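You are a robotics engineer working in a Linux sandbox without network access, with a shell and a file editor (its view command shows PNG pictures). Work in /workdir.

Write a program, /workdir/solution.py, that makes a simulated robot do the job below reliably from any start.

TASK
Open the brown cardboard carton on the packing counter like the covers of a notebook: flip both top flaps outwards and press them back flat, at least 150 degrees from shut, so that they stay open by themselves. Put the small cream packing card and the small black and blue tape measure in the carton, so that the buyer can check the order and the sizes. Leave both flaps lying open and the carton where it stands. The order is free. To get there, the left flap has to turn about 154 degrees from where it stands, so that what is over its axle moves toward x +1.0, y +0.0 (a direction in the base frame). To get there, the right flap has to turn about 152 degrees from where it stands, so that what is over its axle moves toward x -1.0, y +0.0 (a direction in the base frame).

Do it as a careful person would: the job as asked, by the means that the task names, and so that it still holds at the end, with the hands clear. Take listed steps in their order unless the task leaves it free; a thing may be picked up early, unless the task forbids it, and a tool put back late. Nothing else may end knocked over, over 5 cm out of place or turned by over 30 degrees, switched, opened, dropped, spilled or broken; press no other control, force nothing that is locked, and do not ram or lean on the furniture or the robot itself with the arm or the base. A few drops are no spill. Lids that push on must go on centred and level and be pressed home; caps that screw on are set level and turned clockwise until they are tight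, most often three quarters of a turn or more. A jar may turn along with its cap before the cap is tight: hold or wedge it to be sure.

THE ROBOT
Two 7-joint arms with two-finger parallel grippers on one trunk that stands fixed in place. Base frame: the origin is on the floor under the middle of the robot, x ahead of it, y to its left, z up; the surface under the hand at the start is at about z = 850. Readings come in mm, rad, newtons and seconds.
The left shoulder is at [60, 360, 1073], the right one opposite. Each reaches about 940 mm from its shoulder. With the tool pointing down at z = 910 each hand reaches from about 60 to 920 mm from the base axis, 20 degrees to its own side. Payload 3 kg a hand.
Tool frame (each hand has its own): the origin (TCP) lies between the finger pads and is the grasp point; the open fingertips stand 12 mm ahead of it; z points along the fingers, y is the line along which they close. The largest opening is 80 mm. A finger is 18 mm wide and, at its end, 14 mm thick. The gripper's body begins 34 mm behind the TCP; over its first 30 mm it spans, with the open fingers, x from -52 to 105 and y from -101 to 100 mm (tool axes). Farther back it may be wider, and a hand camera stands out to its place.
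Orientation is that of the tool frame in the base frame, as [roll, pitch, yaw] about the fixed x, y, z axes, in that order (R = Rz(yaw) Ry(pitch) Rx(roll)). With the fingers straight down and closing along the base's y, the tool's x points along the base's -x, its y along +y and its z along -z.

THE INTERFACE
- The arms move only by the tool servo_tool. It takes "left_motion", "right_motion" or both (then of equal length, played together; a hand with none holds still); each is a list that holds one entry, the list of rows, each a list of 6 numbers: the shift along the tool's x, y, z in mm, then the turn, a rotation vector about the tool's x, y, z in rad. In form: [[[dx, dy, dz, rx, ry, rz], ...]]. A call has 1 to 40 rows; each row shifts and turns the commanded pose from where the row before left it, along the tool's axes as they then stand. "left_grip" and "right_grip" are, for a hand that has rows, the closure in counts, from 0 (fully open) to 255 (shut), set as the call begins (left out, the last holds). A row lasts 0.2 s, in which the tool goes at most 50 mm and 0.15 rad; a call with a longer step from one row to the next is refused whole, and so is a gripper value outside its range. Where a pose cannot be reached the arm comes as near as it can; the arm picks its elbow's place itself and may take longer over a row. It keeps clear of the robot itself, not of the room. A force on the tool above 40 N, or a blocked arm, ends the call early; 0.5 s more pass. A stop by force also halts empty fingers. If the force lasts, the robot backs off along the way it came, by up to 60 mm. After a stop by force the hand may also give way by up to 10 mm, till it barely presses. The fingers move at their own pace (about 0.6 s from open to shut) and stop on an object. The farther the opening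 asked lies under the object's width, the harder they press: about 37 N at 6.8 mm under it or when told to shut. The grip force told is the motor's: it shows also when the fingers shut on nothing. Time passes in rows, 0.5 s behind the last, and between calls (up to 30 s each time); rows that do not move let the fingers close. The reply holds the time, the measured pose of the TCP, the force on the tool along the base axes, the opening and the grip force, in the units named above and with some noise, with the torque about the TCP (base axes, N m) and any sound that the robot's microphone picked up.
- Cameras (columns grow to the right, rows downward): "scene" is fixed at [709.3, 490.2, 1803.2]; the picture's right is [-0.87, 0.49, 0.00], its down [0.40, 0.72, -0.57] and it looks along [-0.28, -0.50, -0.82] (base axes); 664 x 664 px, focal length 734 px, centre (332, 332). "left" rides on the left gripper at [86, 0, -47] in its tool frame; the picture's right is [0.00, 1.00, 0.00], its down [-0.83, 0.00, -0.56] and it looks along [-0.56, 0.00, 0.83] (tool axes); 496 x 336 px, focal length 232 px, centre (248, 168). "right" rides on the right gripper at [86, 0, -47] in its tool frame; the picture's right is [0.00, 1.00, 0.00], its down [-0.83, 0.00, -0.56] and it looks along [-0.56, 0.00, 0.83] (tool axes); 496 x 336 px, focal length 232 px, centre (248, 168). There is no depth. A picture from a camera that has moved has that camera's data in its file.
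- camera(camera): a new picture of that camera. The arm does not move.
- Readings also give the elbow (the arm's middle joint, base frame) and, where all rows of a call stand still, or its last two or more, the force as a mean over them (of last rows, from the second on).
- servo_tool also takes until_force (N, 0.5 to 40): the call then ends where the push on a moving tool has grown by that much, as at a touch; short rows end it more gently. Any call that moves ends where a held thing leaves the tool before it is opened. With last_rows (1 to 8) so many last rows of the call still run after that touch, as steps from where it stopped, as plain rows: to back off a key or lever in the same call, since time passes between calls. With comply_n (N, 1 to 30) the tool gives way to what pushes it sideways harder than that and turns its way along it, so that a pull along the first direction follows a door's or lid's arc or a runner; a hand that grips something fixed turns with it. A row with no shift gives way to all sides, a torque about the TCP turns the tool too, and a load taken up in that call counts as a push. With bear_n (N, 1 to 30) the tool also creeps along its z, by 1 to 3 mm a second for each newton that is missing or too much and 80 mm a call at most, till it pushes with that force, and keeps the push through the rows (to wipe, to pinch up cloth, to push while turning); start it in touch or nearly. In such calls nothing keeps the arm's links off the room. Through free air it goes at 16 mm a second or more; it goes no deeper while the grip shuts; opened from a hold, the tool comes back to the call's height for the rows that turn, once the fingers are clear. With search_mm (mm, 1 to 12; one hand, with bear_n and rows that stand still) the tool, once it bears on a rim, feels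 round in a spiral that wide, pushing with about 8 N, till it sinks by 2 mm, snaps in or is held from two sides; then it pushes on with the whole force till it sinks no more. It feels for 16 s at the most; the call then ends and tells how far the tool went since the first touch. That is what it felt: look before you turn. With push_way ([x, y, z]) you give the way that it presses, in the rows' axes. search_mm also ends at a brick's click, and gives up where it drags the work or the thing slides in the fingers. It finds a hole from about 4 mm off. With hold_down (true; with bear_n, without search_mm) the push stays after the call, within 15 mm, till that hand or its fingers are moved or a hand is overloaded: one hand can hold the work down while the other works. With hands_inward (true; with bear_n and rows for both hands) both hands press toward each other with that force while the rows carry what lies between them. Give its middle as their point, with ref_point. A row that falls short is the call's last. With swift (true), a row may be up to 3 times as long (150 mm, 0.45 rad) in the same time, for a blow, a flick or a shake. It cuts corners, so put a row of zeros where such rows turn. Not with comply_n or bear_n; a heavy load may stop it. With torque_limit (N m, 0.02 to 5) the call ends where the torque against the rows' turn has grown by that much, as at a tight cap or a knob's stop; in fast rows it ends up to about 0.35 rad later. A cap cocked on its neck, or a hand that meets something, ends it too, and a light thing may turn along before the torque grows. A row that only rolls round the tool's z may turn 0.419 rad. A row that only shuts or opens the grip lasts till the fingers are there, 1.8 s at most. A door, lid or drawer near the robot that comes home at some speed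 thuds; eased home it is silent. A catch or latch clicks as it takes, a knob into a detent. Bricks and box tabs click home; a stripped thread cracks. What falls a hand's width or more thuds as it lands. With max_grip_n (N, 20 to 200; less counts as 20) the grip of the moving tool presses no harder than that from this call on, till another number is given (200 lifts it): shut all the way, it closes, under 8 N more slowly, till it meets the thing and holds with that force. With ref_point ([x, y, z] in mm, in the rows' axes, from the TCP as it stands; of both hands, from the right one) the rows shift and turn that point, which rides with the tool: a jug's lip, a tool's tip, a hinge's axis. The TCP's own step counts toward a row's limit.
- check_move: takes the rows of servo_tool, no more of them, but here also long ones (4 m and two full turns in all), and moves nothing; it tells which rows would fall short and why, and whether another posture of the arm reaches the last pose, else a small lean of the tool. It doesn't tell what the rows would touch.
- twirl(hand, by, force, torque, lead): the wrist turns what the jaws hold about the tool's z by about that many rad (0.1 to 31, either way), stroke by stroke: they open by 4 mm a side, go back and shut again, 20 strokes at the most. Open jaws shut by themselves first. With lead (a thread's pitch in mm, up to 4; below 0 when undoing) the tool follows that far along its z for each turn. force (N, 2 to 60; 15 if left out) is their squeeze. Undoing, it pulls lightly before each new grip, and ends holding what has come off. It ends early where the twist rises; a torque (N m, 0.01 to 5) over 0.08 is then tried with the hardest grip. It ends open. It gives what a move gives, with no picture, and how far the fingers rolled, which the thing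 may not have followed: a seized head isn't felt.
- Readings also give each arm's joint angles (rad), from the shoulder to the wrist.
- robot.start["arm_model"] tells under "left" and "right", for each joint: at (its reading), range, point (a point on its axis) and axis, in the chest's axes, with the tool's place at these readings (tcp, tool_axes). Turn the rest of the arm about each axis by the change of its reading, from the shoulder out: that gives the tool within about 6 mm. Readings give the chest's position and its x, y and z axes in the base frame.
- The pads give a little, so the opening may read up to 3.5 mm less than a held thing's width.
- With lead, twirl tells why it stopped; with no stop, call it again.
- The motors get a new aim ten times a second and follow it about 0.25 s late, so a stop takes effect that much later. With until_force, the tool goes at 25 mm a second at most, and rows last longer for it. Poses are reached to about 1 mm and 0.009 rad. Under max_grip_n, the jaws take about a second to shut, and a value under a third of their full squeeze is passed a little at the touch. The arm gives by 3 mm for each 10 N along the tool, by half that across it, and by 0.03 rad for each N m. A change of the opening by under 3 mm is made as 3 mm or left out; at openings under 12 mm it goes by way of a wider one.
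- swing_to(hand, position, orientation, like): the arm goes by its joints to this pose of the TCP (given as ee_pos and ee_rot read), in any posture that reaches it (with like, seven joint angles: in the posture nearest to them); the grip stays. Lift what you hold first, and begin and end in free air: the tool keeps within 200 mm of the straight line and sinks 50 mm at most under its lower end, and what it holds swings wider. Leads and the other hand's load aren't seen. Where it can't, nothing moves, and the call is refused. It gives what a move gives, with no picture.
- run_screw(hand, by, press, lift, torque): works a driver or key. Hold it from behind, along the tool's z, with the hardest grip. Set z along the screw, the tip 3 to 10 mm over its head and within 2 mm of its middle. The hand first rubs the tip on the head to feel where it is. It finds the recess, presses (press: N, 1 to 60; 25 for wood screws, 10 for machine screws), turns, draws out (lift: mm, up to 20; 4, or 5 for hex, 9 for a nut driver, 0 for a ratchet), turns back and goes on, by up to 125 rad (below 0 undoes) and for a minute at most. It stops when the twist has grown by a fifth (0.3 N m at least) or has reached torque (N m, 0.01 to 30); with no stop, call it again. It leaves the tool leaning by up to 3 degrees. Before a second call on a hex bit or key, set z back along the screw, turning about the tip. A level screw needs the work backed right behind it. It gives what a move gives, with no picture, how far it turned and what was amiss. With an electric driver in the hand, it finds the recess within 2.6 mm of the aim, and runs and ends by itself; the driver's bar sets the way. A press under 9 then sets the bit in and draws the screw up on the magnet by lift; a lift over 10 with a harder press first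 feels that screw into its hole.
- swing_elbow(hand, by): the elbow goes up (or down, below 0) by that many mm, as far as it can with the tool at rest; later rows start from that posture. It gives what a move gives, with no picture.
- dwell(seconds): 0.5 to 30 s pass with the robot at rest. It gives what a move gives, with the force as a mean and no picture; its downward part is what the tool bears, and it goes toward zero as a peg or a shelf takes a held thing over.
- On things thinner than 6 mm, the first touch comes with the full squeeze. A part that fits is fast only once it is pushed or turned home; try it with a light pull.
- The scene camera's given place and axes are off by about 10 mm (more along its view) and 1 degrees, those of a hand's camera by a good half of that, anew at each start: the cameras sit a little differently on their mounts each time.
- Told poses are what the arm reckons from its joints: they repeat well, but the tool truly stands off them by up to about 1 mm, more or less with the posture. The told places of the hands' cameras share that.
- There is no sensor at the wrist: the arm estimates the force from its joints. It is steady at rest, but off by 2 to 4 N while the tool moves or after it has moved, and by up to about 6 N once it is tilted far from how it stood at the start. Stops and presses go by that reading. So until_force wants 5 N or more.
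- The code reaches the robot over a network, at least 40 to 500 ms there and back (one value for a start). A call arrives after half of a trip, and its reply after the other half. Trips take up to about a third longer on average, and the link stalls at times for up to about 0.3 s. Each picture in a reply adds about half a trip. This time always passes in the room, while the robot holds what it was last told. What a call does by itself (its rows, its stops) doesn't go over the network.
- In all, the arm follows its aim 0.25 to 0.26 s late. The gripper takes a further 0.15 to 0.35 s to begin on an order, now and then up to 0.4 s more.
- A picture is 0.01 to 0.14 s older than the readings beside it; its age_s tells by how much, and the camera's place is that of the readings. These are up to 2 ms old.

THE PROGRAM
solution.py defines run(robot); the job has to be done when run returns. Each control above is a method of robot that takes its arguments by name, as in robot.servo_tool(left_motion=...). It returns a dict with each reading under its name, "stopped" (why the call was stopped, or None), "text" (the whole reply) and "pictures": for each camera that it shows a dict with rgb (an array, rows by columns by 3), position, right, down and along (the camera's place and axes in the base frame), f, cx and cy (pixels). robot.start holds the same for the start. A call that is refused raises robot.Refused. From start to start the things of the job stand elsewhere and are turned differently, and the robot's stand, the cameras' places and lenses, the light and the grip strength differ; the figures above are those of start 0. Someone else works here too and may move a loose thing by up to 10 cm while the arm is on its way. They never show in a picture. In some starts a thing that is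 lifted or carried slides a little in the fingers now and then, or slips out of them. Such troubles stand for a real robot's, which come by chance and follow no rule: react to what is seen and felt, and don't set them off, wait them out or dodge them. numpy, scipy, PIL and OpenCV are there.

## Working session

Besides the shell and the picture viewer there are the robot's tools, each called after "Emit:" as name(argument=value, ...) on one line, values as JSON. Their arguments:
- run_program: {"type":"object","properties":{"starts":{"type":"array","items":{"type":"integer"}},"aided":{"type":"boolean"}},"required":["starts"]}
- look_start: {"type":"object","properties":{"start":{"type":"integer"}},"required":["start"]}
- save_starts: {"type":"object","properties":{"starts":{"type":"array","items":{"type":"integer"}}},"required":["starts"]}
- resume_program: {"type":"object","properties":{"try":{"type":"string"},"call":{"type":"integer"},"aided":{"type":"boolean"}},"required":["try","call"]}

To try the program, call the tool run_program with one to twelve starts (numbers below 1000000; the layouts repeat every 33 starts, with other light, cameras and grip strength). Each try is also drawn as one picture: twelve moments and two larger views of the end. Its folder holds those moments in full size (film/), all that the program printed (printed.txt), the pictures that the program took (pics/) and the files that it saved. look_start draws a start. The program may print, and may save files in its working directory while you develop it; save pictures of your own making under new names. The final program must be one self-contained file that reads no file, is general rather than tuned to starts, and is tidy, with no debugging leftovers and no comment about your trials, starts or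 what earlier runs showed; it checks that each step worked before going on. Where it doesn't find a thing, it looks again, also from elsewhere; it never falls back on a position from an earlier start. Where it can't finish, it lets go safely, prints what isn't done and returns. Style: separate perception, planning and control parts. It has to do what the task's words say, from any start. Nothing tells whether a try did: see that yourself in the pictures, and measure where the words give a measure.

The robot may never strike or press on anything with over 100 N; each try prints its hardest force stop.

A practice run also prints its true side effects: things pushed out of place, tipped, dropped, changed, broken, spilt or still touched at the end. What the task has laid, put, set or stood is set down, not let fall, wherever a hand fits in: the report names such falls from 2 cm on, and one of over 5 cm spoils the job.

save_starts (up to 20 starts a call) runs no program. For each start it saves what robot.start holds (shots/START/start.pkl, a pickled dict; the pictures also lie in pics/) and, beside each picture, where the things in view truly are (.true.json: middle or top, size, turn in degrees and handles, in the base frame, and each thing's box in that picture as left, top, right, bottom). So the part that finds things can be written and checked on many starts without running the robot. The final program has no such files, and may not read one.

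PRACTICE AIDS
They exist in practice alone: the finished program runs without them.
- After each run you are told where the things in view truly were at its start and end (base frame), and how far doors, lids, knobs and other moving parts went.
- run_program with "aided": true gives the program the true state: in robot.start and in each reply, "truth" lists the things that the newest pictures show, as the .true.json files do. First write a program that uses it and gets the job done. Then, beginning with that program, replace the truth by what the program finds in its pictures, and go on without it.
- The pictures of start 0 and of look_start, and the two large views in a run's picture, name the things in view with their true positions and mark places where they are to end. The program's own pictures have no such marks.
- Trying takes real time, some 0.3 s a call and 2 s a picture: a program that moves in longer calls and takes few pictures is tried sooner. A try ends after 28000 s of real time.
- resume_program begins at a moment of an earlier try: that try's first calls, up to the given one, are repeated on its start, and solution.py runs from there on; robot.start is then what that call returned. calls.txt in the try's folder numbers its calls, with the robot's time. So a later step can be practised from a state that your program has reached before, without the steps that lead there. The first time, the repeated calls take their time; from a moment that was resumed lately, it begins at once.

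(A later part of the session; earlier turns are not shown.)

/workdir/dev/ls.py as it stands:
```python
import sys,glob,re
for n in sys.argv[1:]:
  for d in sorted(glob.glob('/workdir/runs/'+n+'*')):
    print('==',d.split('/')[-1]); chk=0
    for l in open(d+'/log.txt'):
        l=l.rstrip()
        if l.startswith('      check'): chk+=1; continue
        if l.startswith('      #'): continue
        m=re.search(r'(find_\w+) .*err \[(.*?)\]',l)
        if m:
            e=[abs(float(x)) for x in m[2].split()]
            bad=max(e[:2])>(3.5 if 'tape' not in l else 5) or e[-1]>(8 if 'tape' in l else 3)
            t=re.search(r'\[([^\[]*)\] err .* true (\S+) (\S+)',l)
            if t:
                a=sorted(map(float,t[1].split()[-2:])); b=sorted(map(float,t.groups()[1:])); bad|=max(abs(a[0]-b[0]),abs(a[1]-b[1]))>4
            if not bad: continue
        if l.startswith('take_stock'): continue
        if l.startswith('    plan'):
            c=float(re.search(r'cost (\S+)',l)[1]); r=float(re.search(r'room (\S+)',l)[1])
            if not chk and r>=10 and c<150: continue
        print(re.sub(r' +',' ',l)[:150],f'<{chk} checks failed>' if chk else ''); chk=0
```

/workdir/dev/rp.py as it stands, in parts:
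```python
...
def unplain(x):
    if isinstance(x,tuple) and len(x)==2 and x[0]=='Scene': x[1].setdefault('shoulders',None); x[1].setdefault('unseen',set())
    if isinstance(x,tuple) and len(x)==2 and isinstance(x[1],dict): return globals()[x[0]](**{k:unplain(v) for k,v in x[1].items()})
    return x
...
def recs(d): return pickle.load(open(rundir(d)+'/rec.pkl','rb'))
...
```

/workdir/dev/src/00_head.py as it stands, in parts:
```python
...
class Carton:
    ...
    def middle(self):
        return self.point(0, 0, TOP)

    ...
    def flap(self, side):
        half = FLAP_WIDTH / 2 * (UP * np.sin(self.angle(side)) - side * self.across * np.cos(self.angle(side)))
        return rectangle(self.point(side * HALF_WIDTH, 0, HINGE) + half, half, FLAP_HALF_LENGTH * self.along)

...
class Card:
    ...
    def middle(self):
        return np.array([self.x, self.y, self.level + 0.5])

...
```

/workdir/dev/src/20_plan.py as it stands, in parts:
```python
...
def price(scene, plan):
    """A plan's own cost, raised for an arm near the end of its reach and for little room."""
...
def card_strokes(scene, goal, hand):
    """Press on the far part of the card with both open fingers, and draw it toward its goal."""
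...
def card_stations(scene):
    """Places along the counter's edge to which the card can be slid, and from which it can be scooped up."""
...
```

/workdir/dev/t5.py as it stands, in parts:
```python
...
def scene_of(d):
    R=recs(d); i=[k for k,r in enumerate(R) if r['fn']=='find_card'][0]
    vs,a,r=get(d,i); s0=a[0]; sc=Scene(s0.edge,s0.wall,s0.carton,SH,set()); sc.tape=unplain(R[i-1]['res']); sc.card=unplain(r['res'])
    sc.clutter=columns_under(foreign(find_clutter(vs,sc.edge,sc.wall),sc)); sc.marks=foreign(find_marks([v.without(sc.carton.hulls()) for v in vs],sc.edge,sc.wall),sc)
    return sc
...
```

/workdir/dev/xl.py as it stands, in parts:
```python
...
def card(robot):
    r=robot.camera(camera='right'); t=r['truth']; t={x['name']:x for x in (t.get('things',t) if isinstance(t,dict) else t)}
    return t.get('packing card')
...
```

```bash
cd /workdir; for d in runs/02[5-9]_* runs/03[01]_*; do echo == $d; head -2 $d/calls.txt | cut -c1-100 >/dev/null; cut -c1-150 $d/printed.txt | head -24; done; grep -h "card before\|card after" runs/024_*/log.txt
```

```text
== runs/025_start12
before [680.2 -27.2 985.1] [-3.9, 0.1, 0.1] 0.3 ([702.0, -9.0, 963.0], -113.0, 60, [928.0, 998.0])
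14 [680.1 -26.9 985.3] [-3.6, -0.5, -0.7] 14.2 ([702.0, -13.0, 958.0], -109.0, 50, [929.0, 988.0])
20 [680.1 -26.9 985.3] [-3.7, -0.5, -0.7] 20.1 ([701.0, -12.0, 957.0], -109.0, 47, [929.0, 986.0])
30 [680.1 -26.9 985.3] [-3.7, -0.4, -0.8] 30.4 ([699.0, -11.0, 956.0], -111.0, 44, [929.0, 983.0])
40 [680.1 -26.9 985.4] [-3.6, -0.3, -0.5] 40.3 ([699.0, -8.0, 954.0], -113.0, 40, [929.0, 979.0])
50 [680.1 -26.9 985.4] [-3.6, -0.4, -0.6] 50.2 ([703.0, -15.0, 930.0], -101.0, 0, [929.0, 930.0])
60 [680.1 -26.9 985.4] [-3.5, -0.4, -0.7] 60.1 ([703.0, -15.0, 930.0], -101.0, 0, [929.0, 930.0])
70 [680.1 -26.9 985.3] [-3.6, -0.3, -0.7] 70.3 ([703.0, -15.0, 930.0], -101.0, 0, [929.0, 930.0])
80 [680.1 -26.9 985.4] [-3.5, -0.5, -0.7] 79.9 ([703.0, -15.0, 930.0], -101.0, 0, [929.0, 930.0])
== runs/026_start12
time: 225.3
left_ee_pos: [530.6, 254.3, 1299.3]
left_ee_rot: [-3.14, 0.052, 2.182]
left_ft_force: [1.6, 0.2, -0.1]
left_mean force: [1.54, 0.28, -0.15]
left_moment: [-0.09, 0.14, 0.05]
left_gripper_width: 0.0
left_grasp_force: 22.5
left_joint angles: [0.19, -0.232, 0.012, 1.749, 0.04, 1.588, -0.757]
left_elbow: [67.1, 358.1, 1399.8]
right_ee_pos: [679.6, -27.4, 985.2]
right_ee_rot: [2.554, -0.444, 1.424]
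right_ft_force: [-3.6, 0.0, -1.1]
right_mean force: [-3.59, 0.02, -0.66]
right_moment: [0.05, -0.05, -0.04]
right_gripper_width: 79.9
right_grasp_force: 0.0
right_joint angles: [1.052, 0.475, -0.487, 1.983, 0.965, 0.049, 1.597]
right_elbow: [196.9, -196.9, 1321.0]
right joints allow a turn about the tool's z of: [0.698, -6.283]
chest position: [-0.2, -0.1, 1073.1]
chest axes: [[1.0, 0.0, 0.0], [0.0, 1.0, 0.0], [0.0, 0.0, 1.0]]
80 [679.6 -27.4 985.2] [-3.6, 0.0, -1.1] 79.9 ([740.0, 20.0, 930.0], -114.0, 1, [929.0, 931.0])
== runs/027_start12
24 [680.1 -26.9 985.3] [-3.6, -0.5, -0.7] 24.1 ([715.0, -12.0, 954.0], -125.0, 41, [929.0, 979.0])
34 [680.1 -26.9 985.4] [-3.6, -0.3, -0.6] 34.3 ([714.0, -12.0, 952.0], -125.0, 36, [929.0, 974.0])
44 [680.1 -26.9 985.3] [-3.7, -0.3, -0.6] 44.2 ([714.0, -13.0, 947.0], -124.0, 28, [929.0, 966.0])
== runs/028_start9
24 [495.  108.9 986.3] [-1.9, 2.8, 0.6] 24.1 ([514.0, 132.0, 977.0], 20.0, 34, [937.0, 1017.0])
34 [495.  108.9 986.3] [-1.9, 2.6, 0.7] 34.0 ([516.0, 128.0, 977.0], 17.0, 33, [937.0, 1017.0])
44 [495.  108.9 986.3] [-2.1, 3.0, 1.0] 44.1 ([517.0, 124.0, 975.0], 15.0, 34, [934.0, 1016.0])
== runs/029_start9
start [493.7 109.4 999.2] [-2.1, 3.7, 0.5] 0.2 ([519.0, 124.0, 977.0], 3.0, 60, [942.0, 1012.0])
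low [493.9 109.2 990.9] [-0.8, 3.5, 0.8] 0.2 ([519.0, 124.0, 969.0], 3.0, 60, [933.0, 1004.0])
24 [493.8 109.1 990.9] [-0.8, 3.5, 0.8] 24.1 ([521.0, 120.0, 960.0], 3.0, 53, [929.0, 991.0])
44 [493.8 109.1 990.9] [-0.8, 3.5, 1.0] 44.1 ([517.0, 118.0, 956.0], 2.0, 43, [929.0, 982.0])
== runs/030_start12
start [680.7 -27.6 998.8] [-2.5, 0.0, -0.5] 0.3 ([702.0, -9.0, 977.0], -113.0, 60, [941.0, 1012.0])
low [680.1 -27.6 990.3] [-2.7, 0.0, 0.2] 0.3 ([701.0, -9.0, 968.0], -113.0, 60, [933.0, 1004.0])
24 [679.  -26.7 992.3] [-3.7, -0.9, 2.7] 24.1 ([693.0, -4.0, 958.0], -118.0, 56, [923.0, 994.0])
44 [680.1 -27.4 990.9] [-3.3, -0.2, -1.4] 44.2 ([687.0, -2.0, 952.0], -119.0, 55, [917.0, 987.0])
== runs/031_start12
0.3 [ 9.4 -0.5 33.8] [930.0, 1001.0] -> [ 3.3 -9.7  2.1] -4.0 58 [925.0, 998.0]
0.0 [ 9.3 -0.1 38.6] [929.0, 1001.0] -> [ 1.4 -8.5 -0.8] 0.0 55 [927.0, 998.0]
0.0 [10.2  0.4 38.6] [928.0, 1001.0] -> [ 1.8 -7.9 -1.6] 0.0 54 [926.0, 999.0]
0.0 [10.   0.5 38.4] [929.0, 1001.0] -> [ 1.8 -7.9 -1.6] 0.0 55 [926.0, 999.0]
0.0 [10.6 -0.7 39.3] [928.0, 1003.0] -> [ 2.2 -7.5 -2.4] 0.0 55 [926.0, 1001.0]
0.0 [11.3  0.2 38.6] [928.0, 1004.0] -> [ 0.9 -7.6 -1.9] 0.0 54 [927.0, 1002.0]
0.0 [11.3  0.4 39. ] [928.0, 1005.0] -> [ 2.2 -7.5 -2.4] 0.0 54 [927.0, 1002.0]
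0.0 [12.4  0.  38.3] [928.0, 1005.0] -> [  6.9 -14.9  -2. ] 4.0 60 [923.0, 1005.0]
0.0 [14.4  0.1 39.1] [929.0, 1009.0] -> [ 2.6 -8.3 -1.4] 0.0 55 [927.0, 1007.0]
0.0 [14.5  0.2 38.4] [928.0, 1008.0] -> [-0.  -8.6 -0.5] 0.0 55 [924.0, 1005.0]
0.0 [14.4  0.5 38.6] [928.0, 1008.0] -> [ 2.6 -8.3 -1.5] 0.0 54 [926.0, 1007.0]
0.0 [15.6  0.8 38. ] [929.0, 1010.0] -> [ 0.4 -8.1 -1.2] 0.0 54 [927.0, 1008.0]
0.0 [15.9 -0.5 38.9] [928.0, 1010.0] -> [ 1.7 -7.9 -1.8] 0.0 54 [926.0, 1009.0]
0.0 [16.3  0.4 37.8] [929.0, 1012.0] -> [ 1.3 -8.4 -1. ] 0.0 54 [927.0, 1009.0]
0.0 [15.8  0.8 37.8] [929.0, 1011.0] -> [ 2.6 -8.3 -1.5] 0.0 54 [927.0, 1009.0]
0.0 [16.4  0.1 37.8] [929.0, 1011.0] -> [ 1.9 -7.2 -1.1] 0.0 54 [927.0, 1009.0]
0.0 [16.8  0.5 37.9] [929.0, 1012.0] -> [ 1.5 -7.7 -0.4] 0.0 54 [927.0, 1009.0]
0.0 [16.8  0.5 39. ] [930.0, 1012.0] -> [ 0.4 -8.1 -1.2] 0.0 54 [927.0, 1009.0]
0.0 [17.5  0.8 38.4] [929.0, 1013.0] -> [ 0.4 -8.1 -1.2] 0.0 53 [927.0, 1009.0]
0.0 [18.2  0.5 37.7] [929.0, 1013.0] -> [ 1.8 -7.9 -1.8] 0.0 54 [927.0, 1011.0]
    card before [712.0, -69.0, 964.0] 60 [928.0, 1000.0]
    card after [699.0, -68.0, 949.0] 31 [929.0, 969.0]
    card before [702.0, -9.0, 963.0] 60 [928.0, 998.0]
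    card after [740.0, 20.0, 930.0] 1 [929.0, 931.0]
    card before [744.0, 56.0, 963.0] 60 [927.0, 999.0]
    card after [743.0, 60.0, 933.0] 10 [926.0, 941.0]
    card before [757.0, -51.0, 964.0] 60 [928.0, 1000.0]
    card after [751.0, -59.0, 930.0] 0 [929.0, 931.0]
    card before [645.0, 32.0, 965.0] 60 [927.0, 1002.0]
    card after [643.0, 26.0, 930.0] 0 [929.0, 930.0]
    card before [545.0, 35.0, 964.0] 60 [928.0, 1000.0]
    card after [531.0, 32.0, 948.0] 30 [929.0, 968.0]
    card before [584.0, 70.0, 964.0] 60 [929.0, 999.0]
    card after [581.0, 57.0, 947.0] 28 [929.0, 966.0]
    card before [520.0, 124.0, 964.0] 60 [929.0, 999.0]
    card after [515.0, 109.0, 964.0] 33 [925.0, 1003.0]
```

```bash
cd /workdir; for d in runs/024_*; do echo == $d; grep -B6 "card before" $d/log.txt | grep "plan\|#" | sed -n '1p;2p;5p' | cut -c1-140; done; ls runs/024_start12; grep -n "put_card" -A400 runs/024_start11/log.txt | grep -B8 -A3 "SETBACK" | head -40 | cut -c1-190
```

```text
== runs/024_start10
      #99 160.8 r 5 [ 498.  -478.8  966.2] F [-3.7, -1.8, 0.0] w 0.2 q [ 0.5 -0.1 -1.   2.6  1.4  1.  -0.5] ez 1392.0 
    plan right [ 697.   -96.  1058.4] z [0.41, 0.62, -0.66] cost 30 room 20 open 80 2.2s
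      #103 172.4 r 15 [696.2 -95.6 987.9] F [-3.6, -1.0, 0.5] w 0.2 q [ 0.6  0.4 -0.2  2.   1.5  0.5  0.6] ez 1340.0 stopped in row 15 (righ
== runs/024_start11
== runs/024_start12
      #135 207.5 r 5 [ 547.  -496.9  966. ] F [-4.4, -0.4, -2.9] w 0.3 q [-0.   0.  -0.4  2.5  1.6  0.9 -0.5] ez 1389.0 
    plan right [ 680.7  -26.7 1058.4] z [0.6, 0.28, -0.75] cost 52 room 19 open 80 2.3s
      #139 221.5 r 16 [679.3 -26.  984.1] F [-3.7, 0.4, 3.0] w 0.3 q [ 1.   0.5 -0.5  2.   1.   0.   1.6] ez 1320.0 
== runs/024_start23
      #110 192.1 r 5 [ 599.7 -445.   966.7] F [-0.2, -1.2, -1.2] w 0.2 q [-0.5  0.1  0.2  2.4  1.7  0.7 -0.5] ez 1382.1 
    plan right [ 725.1   31.9 1058.4] z [0.56, 0.36, -0.75] cost 3 room 17 open 80 2.2s
      #114 205.2 r 16 [724.2  32.4 984.5] F [-2.0, -0.2, 2.9] w 0.2 q [ 0.8  0.6 -0.2  1.8  0.6  0.1  1.7] ez 1290.9 
== runs/024_start25
      #123 183.7 r 5 [ 598.1 -446.5  966.1] F [0.3, 4.2, 4.3] w 0.2 q [ 0.   0.1 -0.4  2.4  1.7  0.8 -0.5] ez 1381.9 
    plan right [ 736.6  -74.5 1058.4] z [0.56, 0.36, -0.75] cost 3 room 40 open 80 1.6s
      #127 195.2 r 16 [735.9 -73.4 986.9] F [-0.7, 2.0, 6.7] w 0.2 q [0.3 0.5 0.1 1.9 0.6 0.1 1.5] ez 1318.0 stopped in row 16 (right hand):
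== runs/024_start3
      #99 159.1 r 5 [ 449.6 -449.7  966.4] F [-0.2, -1.2, -0.1] w 0.3 q [ 0.4 -0.3 -1.   2.7  1.3  1.  -0.5] ez 1390.1 
    plan right [ 631.9   -0.5 1058.4] z [0.31, 0.74, -0.6] cost 45 room 20 open 80 1.6s
      #103 171.7 r 16 [630.2   1.4 991. ] F [-0.1, -0.2, 2.5] w 0.3 q [ 0.6  0.3 -0.1  2.   1.6  0.5  0.5] ez 1348.1 stopped in row 14 (righ
== runs/024_start4
      #114 204.5 r 5 [ 399.  -495.9  966.4] F [-1.8, 2.3, -0.7] w 0.3 q [-0.3 -0.3 -0.5  2.8  1.2  1.1 -0.5] ez 1396.0 
    plan right [ 546.7    4.4 1058.4] z [0.06, 0.75, -0.66] cost 73 room 24 open 80 2.3s
      #118 218.4 r 15 [545.7   4.7 985.6] F [-3.3, 1.3, 4.4] w 0.3 q [0.1 0.2 0.4 2.2 1.3 0.6 0.4] ez 1367.9 stopped in row 15 (right hand):
== runs/024_start5
== runs/024_start7
      #99 174.4 r 5 [ 449.6 -182.2  967. ] F [-3.7, 1.7, 0.7] w 0.4 q [ 0.4 -0.2  0.3  2.7 -1.4  1.   0.5] ez 1397.2 
    plan right [ 554.5   67.6 1058.4] z [0.62, 0.23, -0.75] cost 20 room 27 open 80 1.8s
      #103 185.1 r 16 [554.6  66.9 984.7] F [-1.3, -2.5, 3.1] w 0.4 q [ 0.5  0.3  0.1  2.1 -1.3  0.2 -0.8] ez 1354.9 stopped in row 16 (righ
== runs/024_start9
      #99 166.7 r 7 [ 370.2 -191.1 1026.4] F [-0.9, 3.6, -0.6] w 0.2 q [ 0.2 -0.5  0.7  2.8 -0.9  1.1  0.2] ez 1376.9 
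    plan right [ 494.4  109.2 1058.4] z [0.61, 0.43, -0.66] cost 0 room 7 open 80 2.1s
      #103 177.5 r 16 [495.  109.2 985.2] F [-1.2, 2.4, 2.4] w 0.2 q [ 0.2  0.3  0.5  2.1 -1.9  0.2 -0.5] ez 1353.8 stopped in row 16 (right
calls.txt
film
film.png
log.txt
pics
printed.txt
rec.pkl
solution.py
102-      #107 164.7 r 5 [ 349.2 -466.   891.2] F [-0.1, 0.8, 0.6] w 79.6 q [ 0.3 -0.2 -1.2  2.9  1.2  1.  -0.8] ez 1388.0 
103-      #108 166.5 r 3 [ 349.2 -466.   891.1] F [-0.1, 0.8, 0.7] w 0.4 q [ 0.3 -0.2 -1.2  2.9  1.2  1.  -0.8] ez 1389.0 
104-      #109 167.5 r 2 [ 355.1 -466.7  905.8] F [0.0, -0.1, 2.3] w 0.4 q [ 0.2 -0.3 -1.1  2.9  1.2  0.9 -0.7] ez 1386.0 
105-    [26] find_card 1 None 0.1s
106-      #111 169.6 r 5 [ 449.  -465.7  966.6] F [0.3, 0.5, 0.9] w 0.4 q [ 0.3 -0.3 -0.9  2.8  1.3  0.9 -0.5] ez 1389.0 
107-    plan right [ 528.3  -17.  1058.4] z [0.65, 0.38, -0.66] cost 8 room 24 open 80 2.9s
108-      #113 175.8 r 23 [ 527.9  -17.4 1058.5] F [0.1, 0.8, 1.5] w 0.4 q [-0.7 -0.1  1.5  2.5  0.7 -0.2  2. ] ez 1388.9 
109-      #114 177.6 r 5 [ 528.1  -16.5 1012.4] F [1.1, -0.1, 2.9] w 0.4 q [-2.1 -0.1  2.9  2.5  0.5 -0.3  2.1] ez 1378.8 
110-  SETBACK the right hand fell short
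111-      check row 2: joint 3, 7 at its end (1 is at the shoulder); short by 76.0 mm and 0.559 rad; anoth
112-      check row 2: joint 3, 7 at its end (1 is at the shoulder); short by 74.0 mm and 0.768 rad; anoth
113-      #117 179.3 r 5 [ 527.6  -16.1 1053.7] F [-0.4, 0.5, 1.6] w 0.4 q [-1.6 -0.1  2.5  2.3  1.5 -0.2  1.2] ez 1383.0 
--
118-    [29] find_card 2 None 0.2s
119-      #122 191.1 r 9 [ 529.4   35.8 1216.5] F [0.4, -0.8, 1.5] w 0.4 q [-2.3 -0.8  2.6  0.4  0.6  2.4  0.6] ez 1234.0 
120-    [30] find_card 9 None 0.5s
121-      #136 208.6 r 8 [ 535.1  -48.7 1209.3] F [-0.2, 0.4, 1.0] w 0.4 q [-1.9 -0.5  2.1  1.3  0.7  2.   0.2] ez 1339.0 
122-    [31] find_card 9 None 0.4s
123-      #150 222.7 r 10 [ 584.   -80.1 1227.5] F [-0.8, 0.0, -0.3] w 0.4 q [ 0.1  0.9  1.1  0.5 -0.5  2.4  0.5] ez 1243.1 
124-    [32] find_card 9 None 0.4s
125:put_card
126-  SETBACK the card is not in sight
127-take_stock
128-    [33] find_carton 2 [567.2  25.9 -58.8 168.9 166.6] err [0.2 0.9 0.2] true 167.6 166.2 0.1s
129-    [34] find_tape 2 [693.   21.7 962.5] 123 True err [ 5.  -7.3  1.5  0.7] 0.8s
130-    [35] find_card 2 None 0.1s
131-      #166 241.1 r 9 [ 530.4   35.3 1216.3] F [0.4, -0.2, 0.0] w 0.4 q [ 0.4  0.8  0.7  0.5 -0.3  2.3  0.8] ez 1237.9 
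132-    [36] find_card 9 None 0.4s
133-      #180 256.7 r 8 [ 536.2  -48.7 1209.4] F [1.1, -0.5, 0.9] w 0.4 q [-0.1  0.3  0.7  1.3  0.2  1.9  0.6] ez 1350.1 
134-    [37] find_card 9 None 0.5s
135-      #194 272.4 r 10 [ 582.9  -78.2 1228.9] F [-1.2, -1.7, 1.7] w 0.4 q [0.3 0.8 0.3 0.5 0.  2.4 0.3] ez 1242.0 
136-    [38] find_card 9 None 0.4s
137:put_card
138-  SETBACK the card is not in sight
139-take_stock
140-    [39] find_carton 2 [567.3  26.  -58.8 169.2 166.7] err [0.3 1.  0.2] true 167.6 166.2 0.1s
141-    [40] find_tape 2 [706.   31.8 945. ] 202 False err [ 18.    2.8 -16.   79.7] 0.8s
142-    [41] find_card 2 None 0.1s
143-      #210 289.4 r 9 [ 528.7   37.6 1217. ] F [-0.1, -0.1, 1.5] w 0.4 q [ 0.5  0.8  0.3  0.5 -0.   2.3  0.7] ez 1240.1 
144-    [42] find_card 9 None 0.6s
```

```bash
cd /workdir; python3 dev/ls.py 024_start5 | head -40; cat dev/t5.py
```

```text
== 024_start5
open_flap -1 
put_tape 
 plan left [635. 382.2 971. ] z [-0.0, 0.0, -1.0] cost 229 room 40 open 54 1.3s 
 plan left [636. 383.4 971. ] z [-0.0, 0.0, -1.0] cost 230 room 40 open 54 0.9s 
 plan left [ 482.3 61.9 1020. ] z [0.0, 0.0, -1.0] cost 188 room 24 open 54 0.5s 
open_flap 1 
put_card 
 plan right [ 312.3 -498.9 939.4] z [0.57, 0.72, -0.4] cost 53 room 6 open 80 3.3s 
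 [17] find_card 1 None 0.0s 
 SETBACK the card is not where it was 
put_card 
 plan right [ 312.3 -499.5 939.4] z [0.57, 0.72, -0.4] cost 66 room 6 open 80 4.0s 
 SETBACK there is no room for the hand, or no arm reaches 
put_card 
 plan right [ 312.3 -499.7 939.4] z [0.57, 0.72, -0.4] cost 67 room 6 open 80 3.4s 
 SETBACK there is no room for the hand, or no arm reaches 
put_card 
 plan right [ 312.3 -499.5 939.4] z [0.57, 0.72, -0.4] cost 66 room 6 open 80 3.9s 
 SETBACK there is no room for the hand, or no arm reaches 
put_card 
 plan right [ 312.3 -499.7 939.4] z [0.57, 0.72, -0.4] cost 66 room 6 open 80 4.3s 
 SETBACK there is no room for the hand, or no arm reaches 
put_card 
 plan right [ 312.3 -499.6 939.4] z [0.57, 0.72, -0.4] cost 66 room 6 open 80 4.9s 
 SETBACK there is no room for the hand, or no arm reaches 
put_card 
 plan right [ 312.3 -499.8 939.4] z [0.57, 0.72, -0.4] cost 67 room 6 open 80 4.9s 
 SETBACK there is no room for the hand, or no arm reaches 
put_card 
 plan right [ 312.3 -499.8 939.4] z [0.57, 0.72, -0.4] cost 67 room 6 open 80 5.0s 
 SETBACK there is no room for the hand, or no arm reaches 
END {'all': 101, 'servo_tool': 42, 'camera': 38, 'check_move': 21} 341s 
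# offline planning on recorded surveys
exec(open('/workdir/dev/rp.py').read())
SH={'left':np.array([60,360,1073.]),'right':np.array([60,-360,1073.])}
def scene_of(d):
    R=recs(d); i=[k for k,r in enumerate(R) if r['fn']=='find_card'][0]
    vs,a,r=get(d,i); s0=a[0]; sc=Scene(s0.edge,s0.wall,s0.carton,SH,set()); sc.tape=unplain(R[i-1]['res']); sc.card=unplain(r['res'])
    sc.clutter=columns_under(foreign(find_clutter(vs,sc.edge,sc.wall),sc)); sc.marks=foreign(find_marks([v.without(sc.carton.hulls()) for v in vs],sc.edge,sc.wall),sc)
    return sc
if __name__=='__main__':
  for d in sys.argv[1:]:
    sc=scene_of(d)
    t=time.time(); print(d,'hinders',[round(hinders_tape(sc,s)) for s in (1,-1)],'flaps',[round(best_price(sc,flap_plans(sc,s))) for s in (1,-1)],'%.1f'%(time.time()-t))
    sc.carton=sc.carton.with_angle(1,FLAP_FLAT).with_angle(-1,FLAP_FLAT); t=time.time()
    ps=sorted((p for p in card_stations(sc) if p.room>0),key=lambda p:price(sc,p))
    for p in ps[:1]: print('   ',p.hand,'shift %.0f skew %.0f price %.0f room %.0f track %d %.0f reach %.0f'%(p.goal[0].y-sc.card.y,np.degrees(p.goal[1]),price(sc,p),p.room,len(card_track(sc,p.goal[0])[0]),card_track(sc,p.goal[0])[1],min(wrist_distance(q,SH[p.hand]) for q in p.path)),'%.1fs'%(time.time()-t))
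```

```bash
cd /workdir/dev; cat rp.py | head -40; cat > t12.py <<'EOF'
__name__='x'; exec(open('/workdir/dev/t5.py').read())
d='024_start5'; sc=scene_of(d); R=recs(d)
sc.carton=unplain([r for r in R if r['fn']=='find_carton'][-1]['res']); sc.card=unplain([r for r in R if r['fn']=='find_card'][-1]['res']); sc.tape=unplain([r for r in R if r['fn']=='find_tape'][-1]['res'])
print(sc.edge,sc.carton,sc.card)
print(sc.clutter[np.linalg.norm(sc.clutter[:,:2]-sc.card.middle[:2],axis=1)<160].round().tolist())
ps=sorted((p for p in card_stations(sc) if p.room>0),key=lambda p:price(sc,p)); g=ps[0].goal[0]; print(g)
for p in card_strokes(sc,g,'right'): print(p.room,p.cost)
print(sc.carton.flap(-1).round())
EOF
python3 t12.py
```

```text
import glob,time,sys,pickle,os
os.chdir('/workdir/dev')
exec(''.join(open(f).read() for f in sorted(glob.glob('src/[012]*.py'))))
import vis
np.set_printoptions(precision=1,suppress=True,linewidth=200)
def T(tr,k):
    r=[t for n,t in tr.items() if k in n]; return r[0] if r else None
def unplain(x):
    if isinstance(x,tuple) and len(x)==2 and x[0]=='Scene': x[1].setdefault('shoulders',None); x[1].setdefault('unseen',set())
    if isinstance(x,tuple) and len(x)==2 and isinstance(x[1],dict): return globals()[x[0]](**{k:unplain(v) for k,v in x[1].items()})
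    return x
def rundir(n): return n if os.path.isdir(n) else '../runs/'+n
def recs(d): return pickle.load(open(rundir(d)+'/rec.pkl','rb'))
def picfile(d,n,h):
    fs=sorted(glob.glob(rundir(d)+'/pics/*.png')); return f'{rundir(d)}/pics/000_{h}.png' if n==0 else [f for f in fs if '/000_' not in f][n-1]
def getviews(d,r): return [View(vis.load(picfile(d,f,h)),h,o,Lens(m,t)) for f,h,o,m,t in r['views']]
def get(d,i):
    r=recs(d)[i]; return getviews(d,r),[unplain(a) for a in r['args']],r
def draw(v,hulls,col=(0,255,0),im=None,s=2):
    if im is None: im=cv2.resize(np.clip(v.rgb,0,255).astype(np.uint8),None,fx=s,fy=s)
    for h in hulls:
        p=((v.project(h)+.5)*s-.5); cv2.polylines(im,[cv2.convexHull(np.clip(p,-1e4,1e4).astype(np.int32))],True,col,1)
    return im
344.50815013828196 Carton(x=np.float64(579.528367377001), y=np.float64(30.25862389861438), yaw=np.float64(0.6453712568141431), plus_angle=np.float64(2.900881430501207), minus_angle=np.float64(2.911441936077812)) Card(x=np.float64(542.9719000678767), y=np.float64(-317.4946192939569), yaw=np.float64(0.02167927346428078), level=850.0)
[[600.0, -300.0, 866.0], [600.0, -288.0, 866.0], [600.0, -276.0, 866.0], [600.0, -264.0, 866.0], [612.0, -276.0, 874.0], [612.0, -264.0, 874.0], [612.0, -312.0, 866.0], [612.0, -300.0, 866.0], [612.0, -288.0, 874.0], [612.0, -252.0, 866.0], [624.0, -312.0, 866.0], [624.0, -300.0, 866.0], [624.0, -288.0, 922.0], [624.0, -288.0, 897.0], [624.0, -288.0, 872.0], [624.0, -276.0, 922.0], [624.0, -276.0, 897.0], [624.0, -276.0, 872.0], [624.0, -264.0, 906.0], [624.0, -264.0, 881.0], [624.0, -264.0, 856.0], [624.0, -324.0, 866.0], [636.0, -312.0, 866.0], [636.0, -300.0, 866.0], [648.0, -312.0, 866.0], [648.0, -300.0, 866.0], [636.0, -276.0, 922.0], [636.0, -276.0, 897.0], [636.0, -276.0,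 872.0], [636.0, -264.0, 914.0], [636.0, -264.0, 889.0], [636.0, -264.0, 864.0], [648.0, -264.0, 914.0], [648.0, -264.0, 889.0], [648.0, -264.0, 864.0], [636.0, -288.0, 922.0], [636.0, -288.0, 897.0], [636.0, -288.0, 872.0], [648.0, -288.0, 922.0], [648.0, -288.0, 897.0], [648.0, -288.0, 872.0], [648.0, -276.0, 922.0], [648.0, -276.0, 897.0], [648.0, -276.0, 872.0], [660.0, -288.0, 914.0], [660.0, -288.0, 889.0], [660.0, -288.0, 864.0], [660.0, -276.0, 914.0], [660.0, -276.0, 889.0], [660.0, -276.0, 864.0]]
Card(x=np.float64(351.50815013828196), y=np.float64(-443.4946192939569), yaw=0.0, level=850.0)
-6.824994027830503 0.0
-3.475297244347118 28.0
-3.6254631177607024 15.707963267948964
-3.5714694807171874 43.70796326794896
-3.287636575972371 31.415926535897928
-0.20431670784330436 59.415926535897924
-4.972205728914174 47.12388980384689
-3.3644385527267175 75.1238898038469
[[ 595. -187.  941.]
 [ 506. -254.  967.]
 [ 286.   38.  967.]
 [ 375.  105.  941.]]
```

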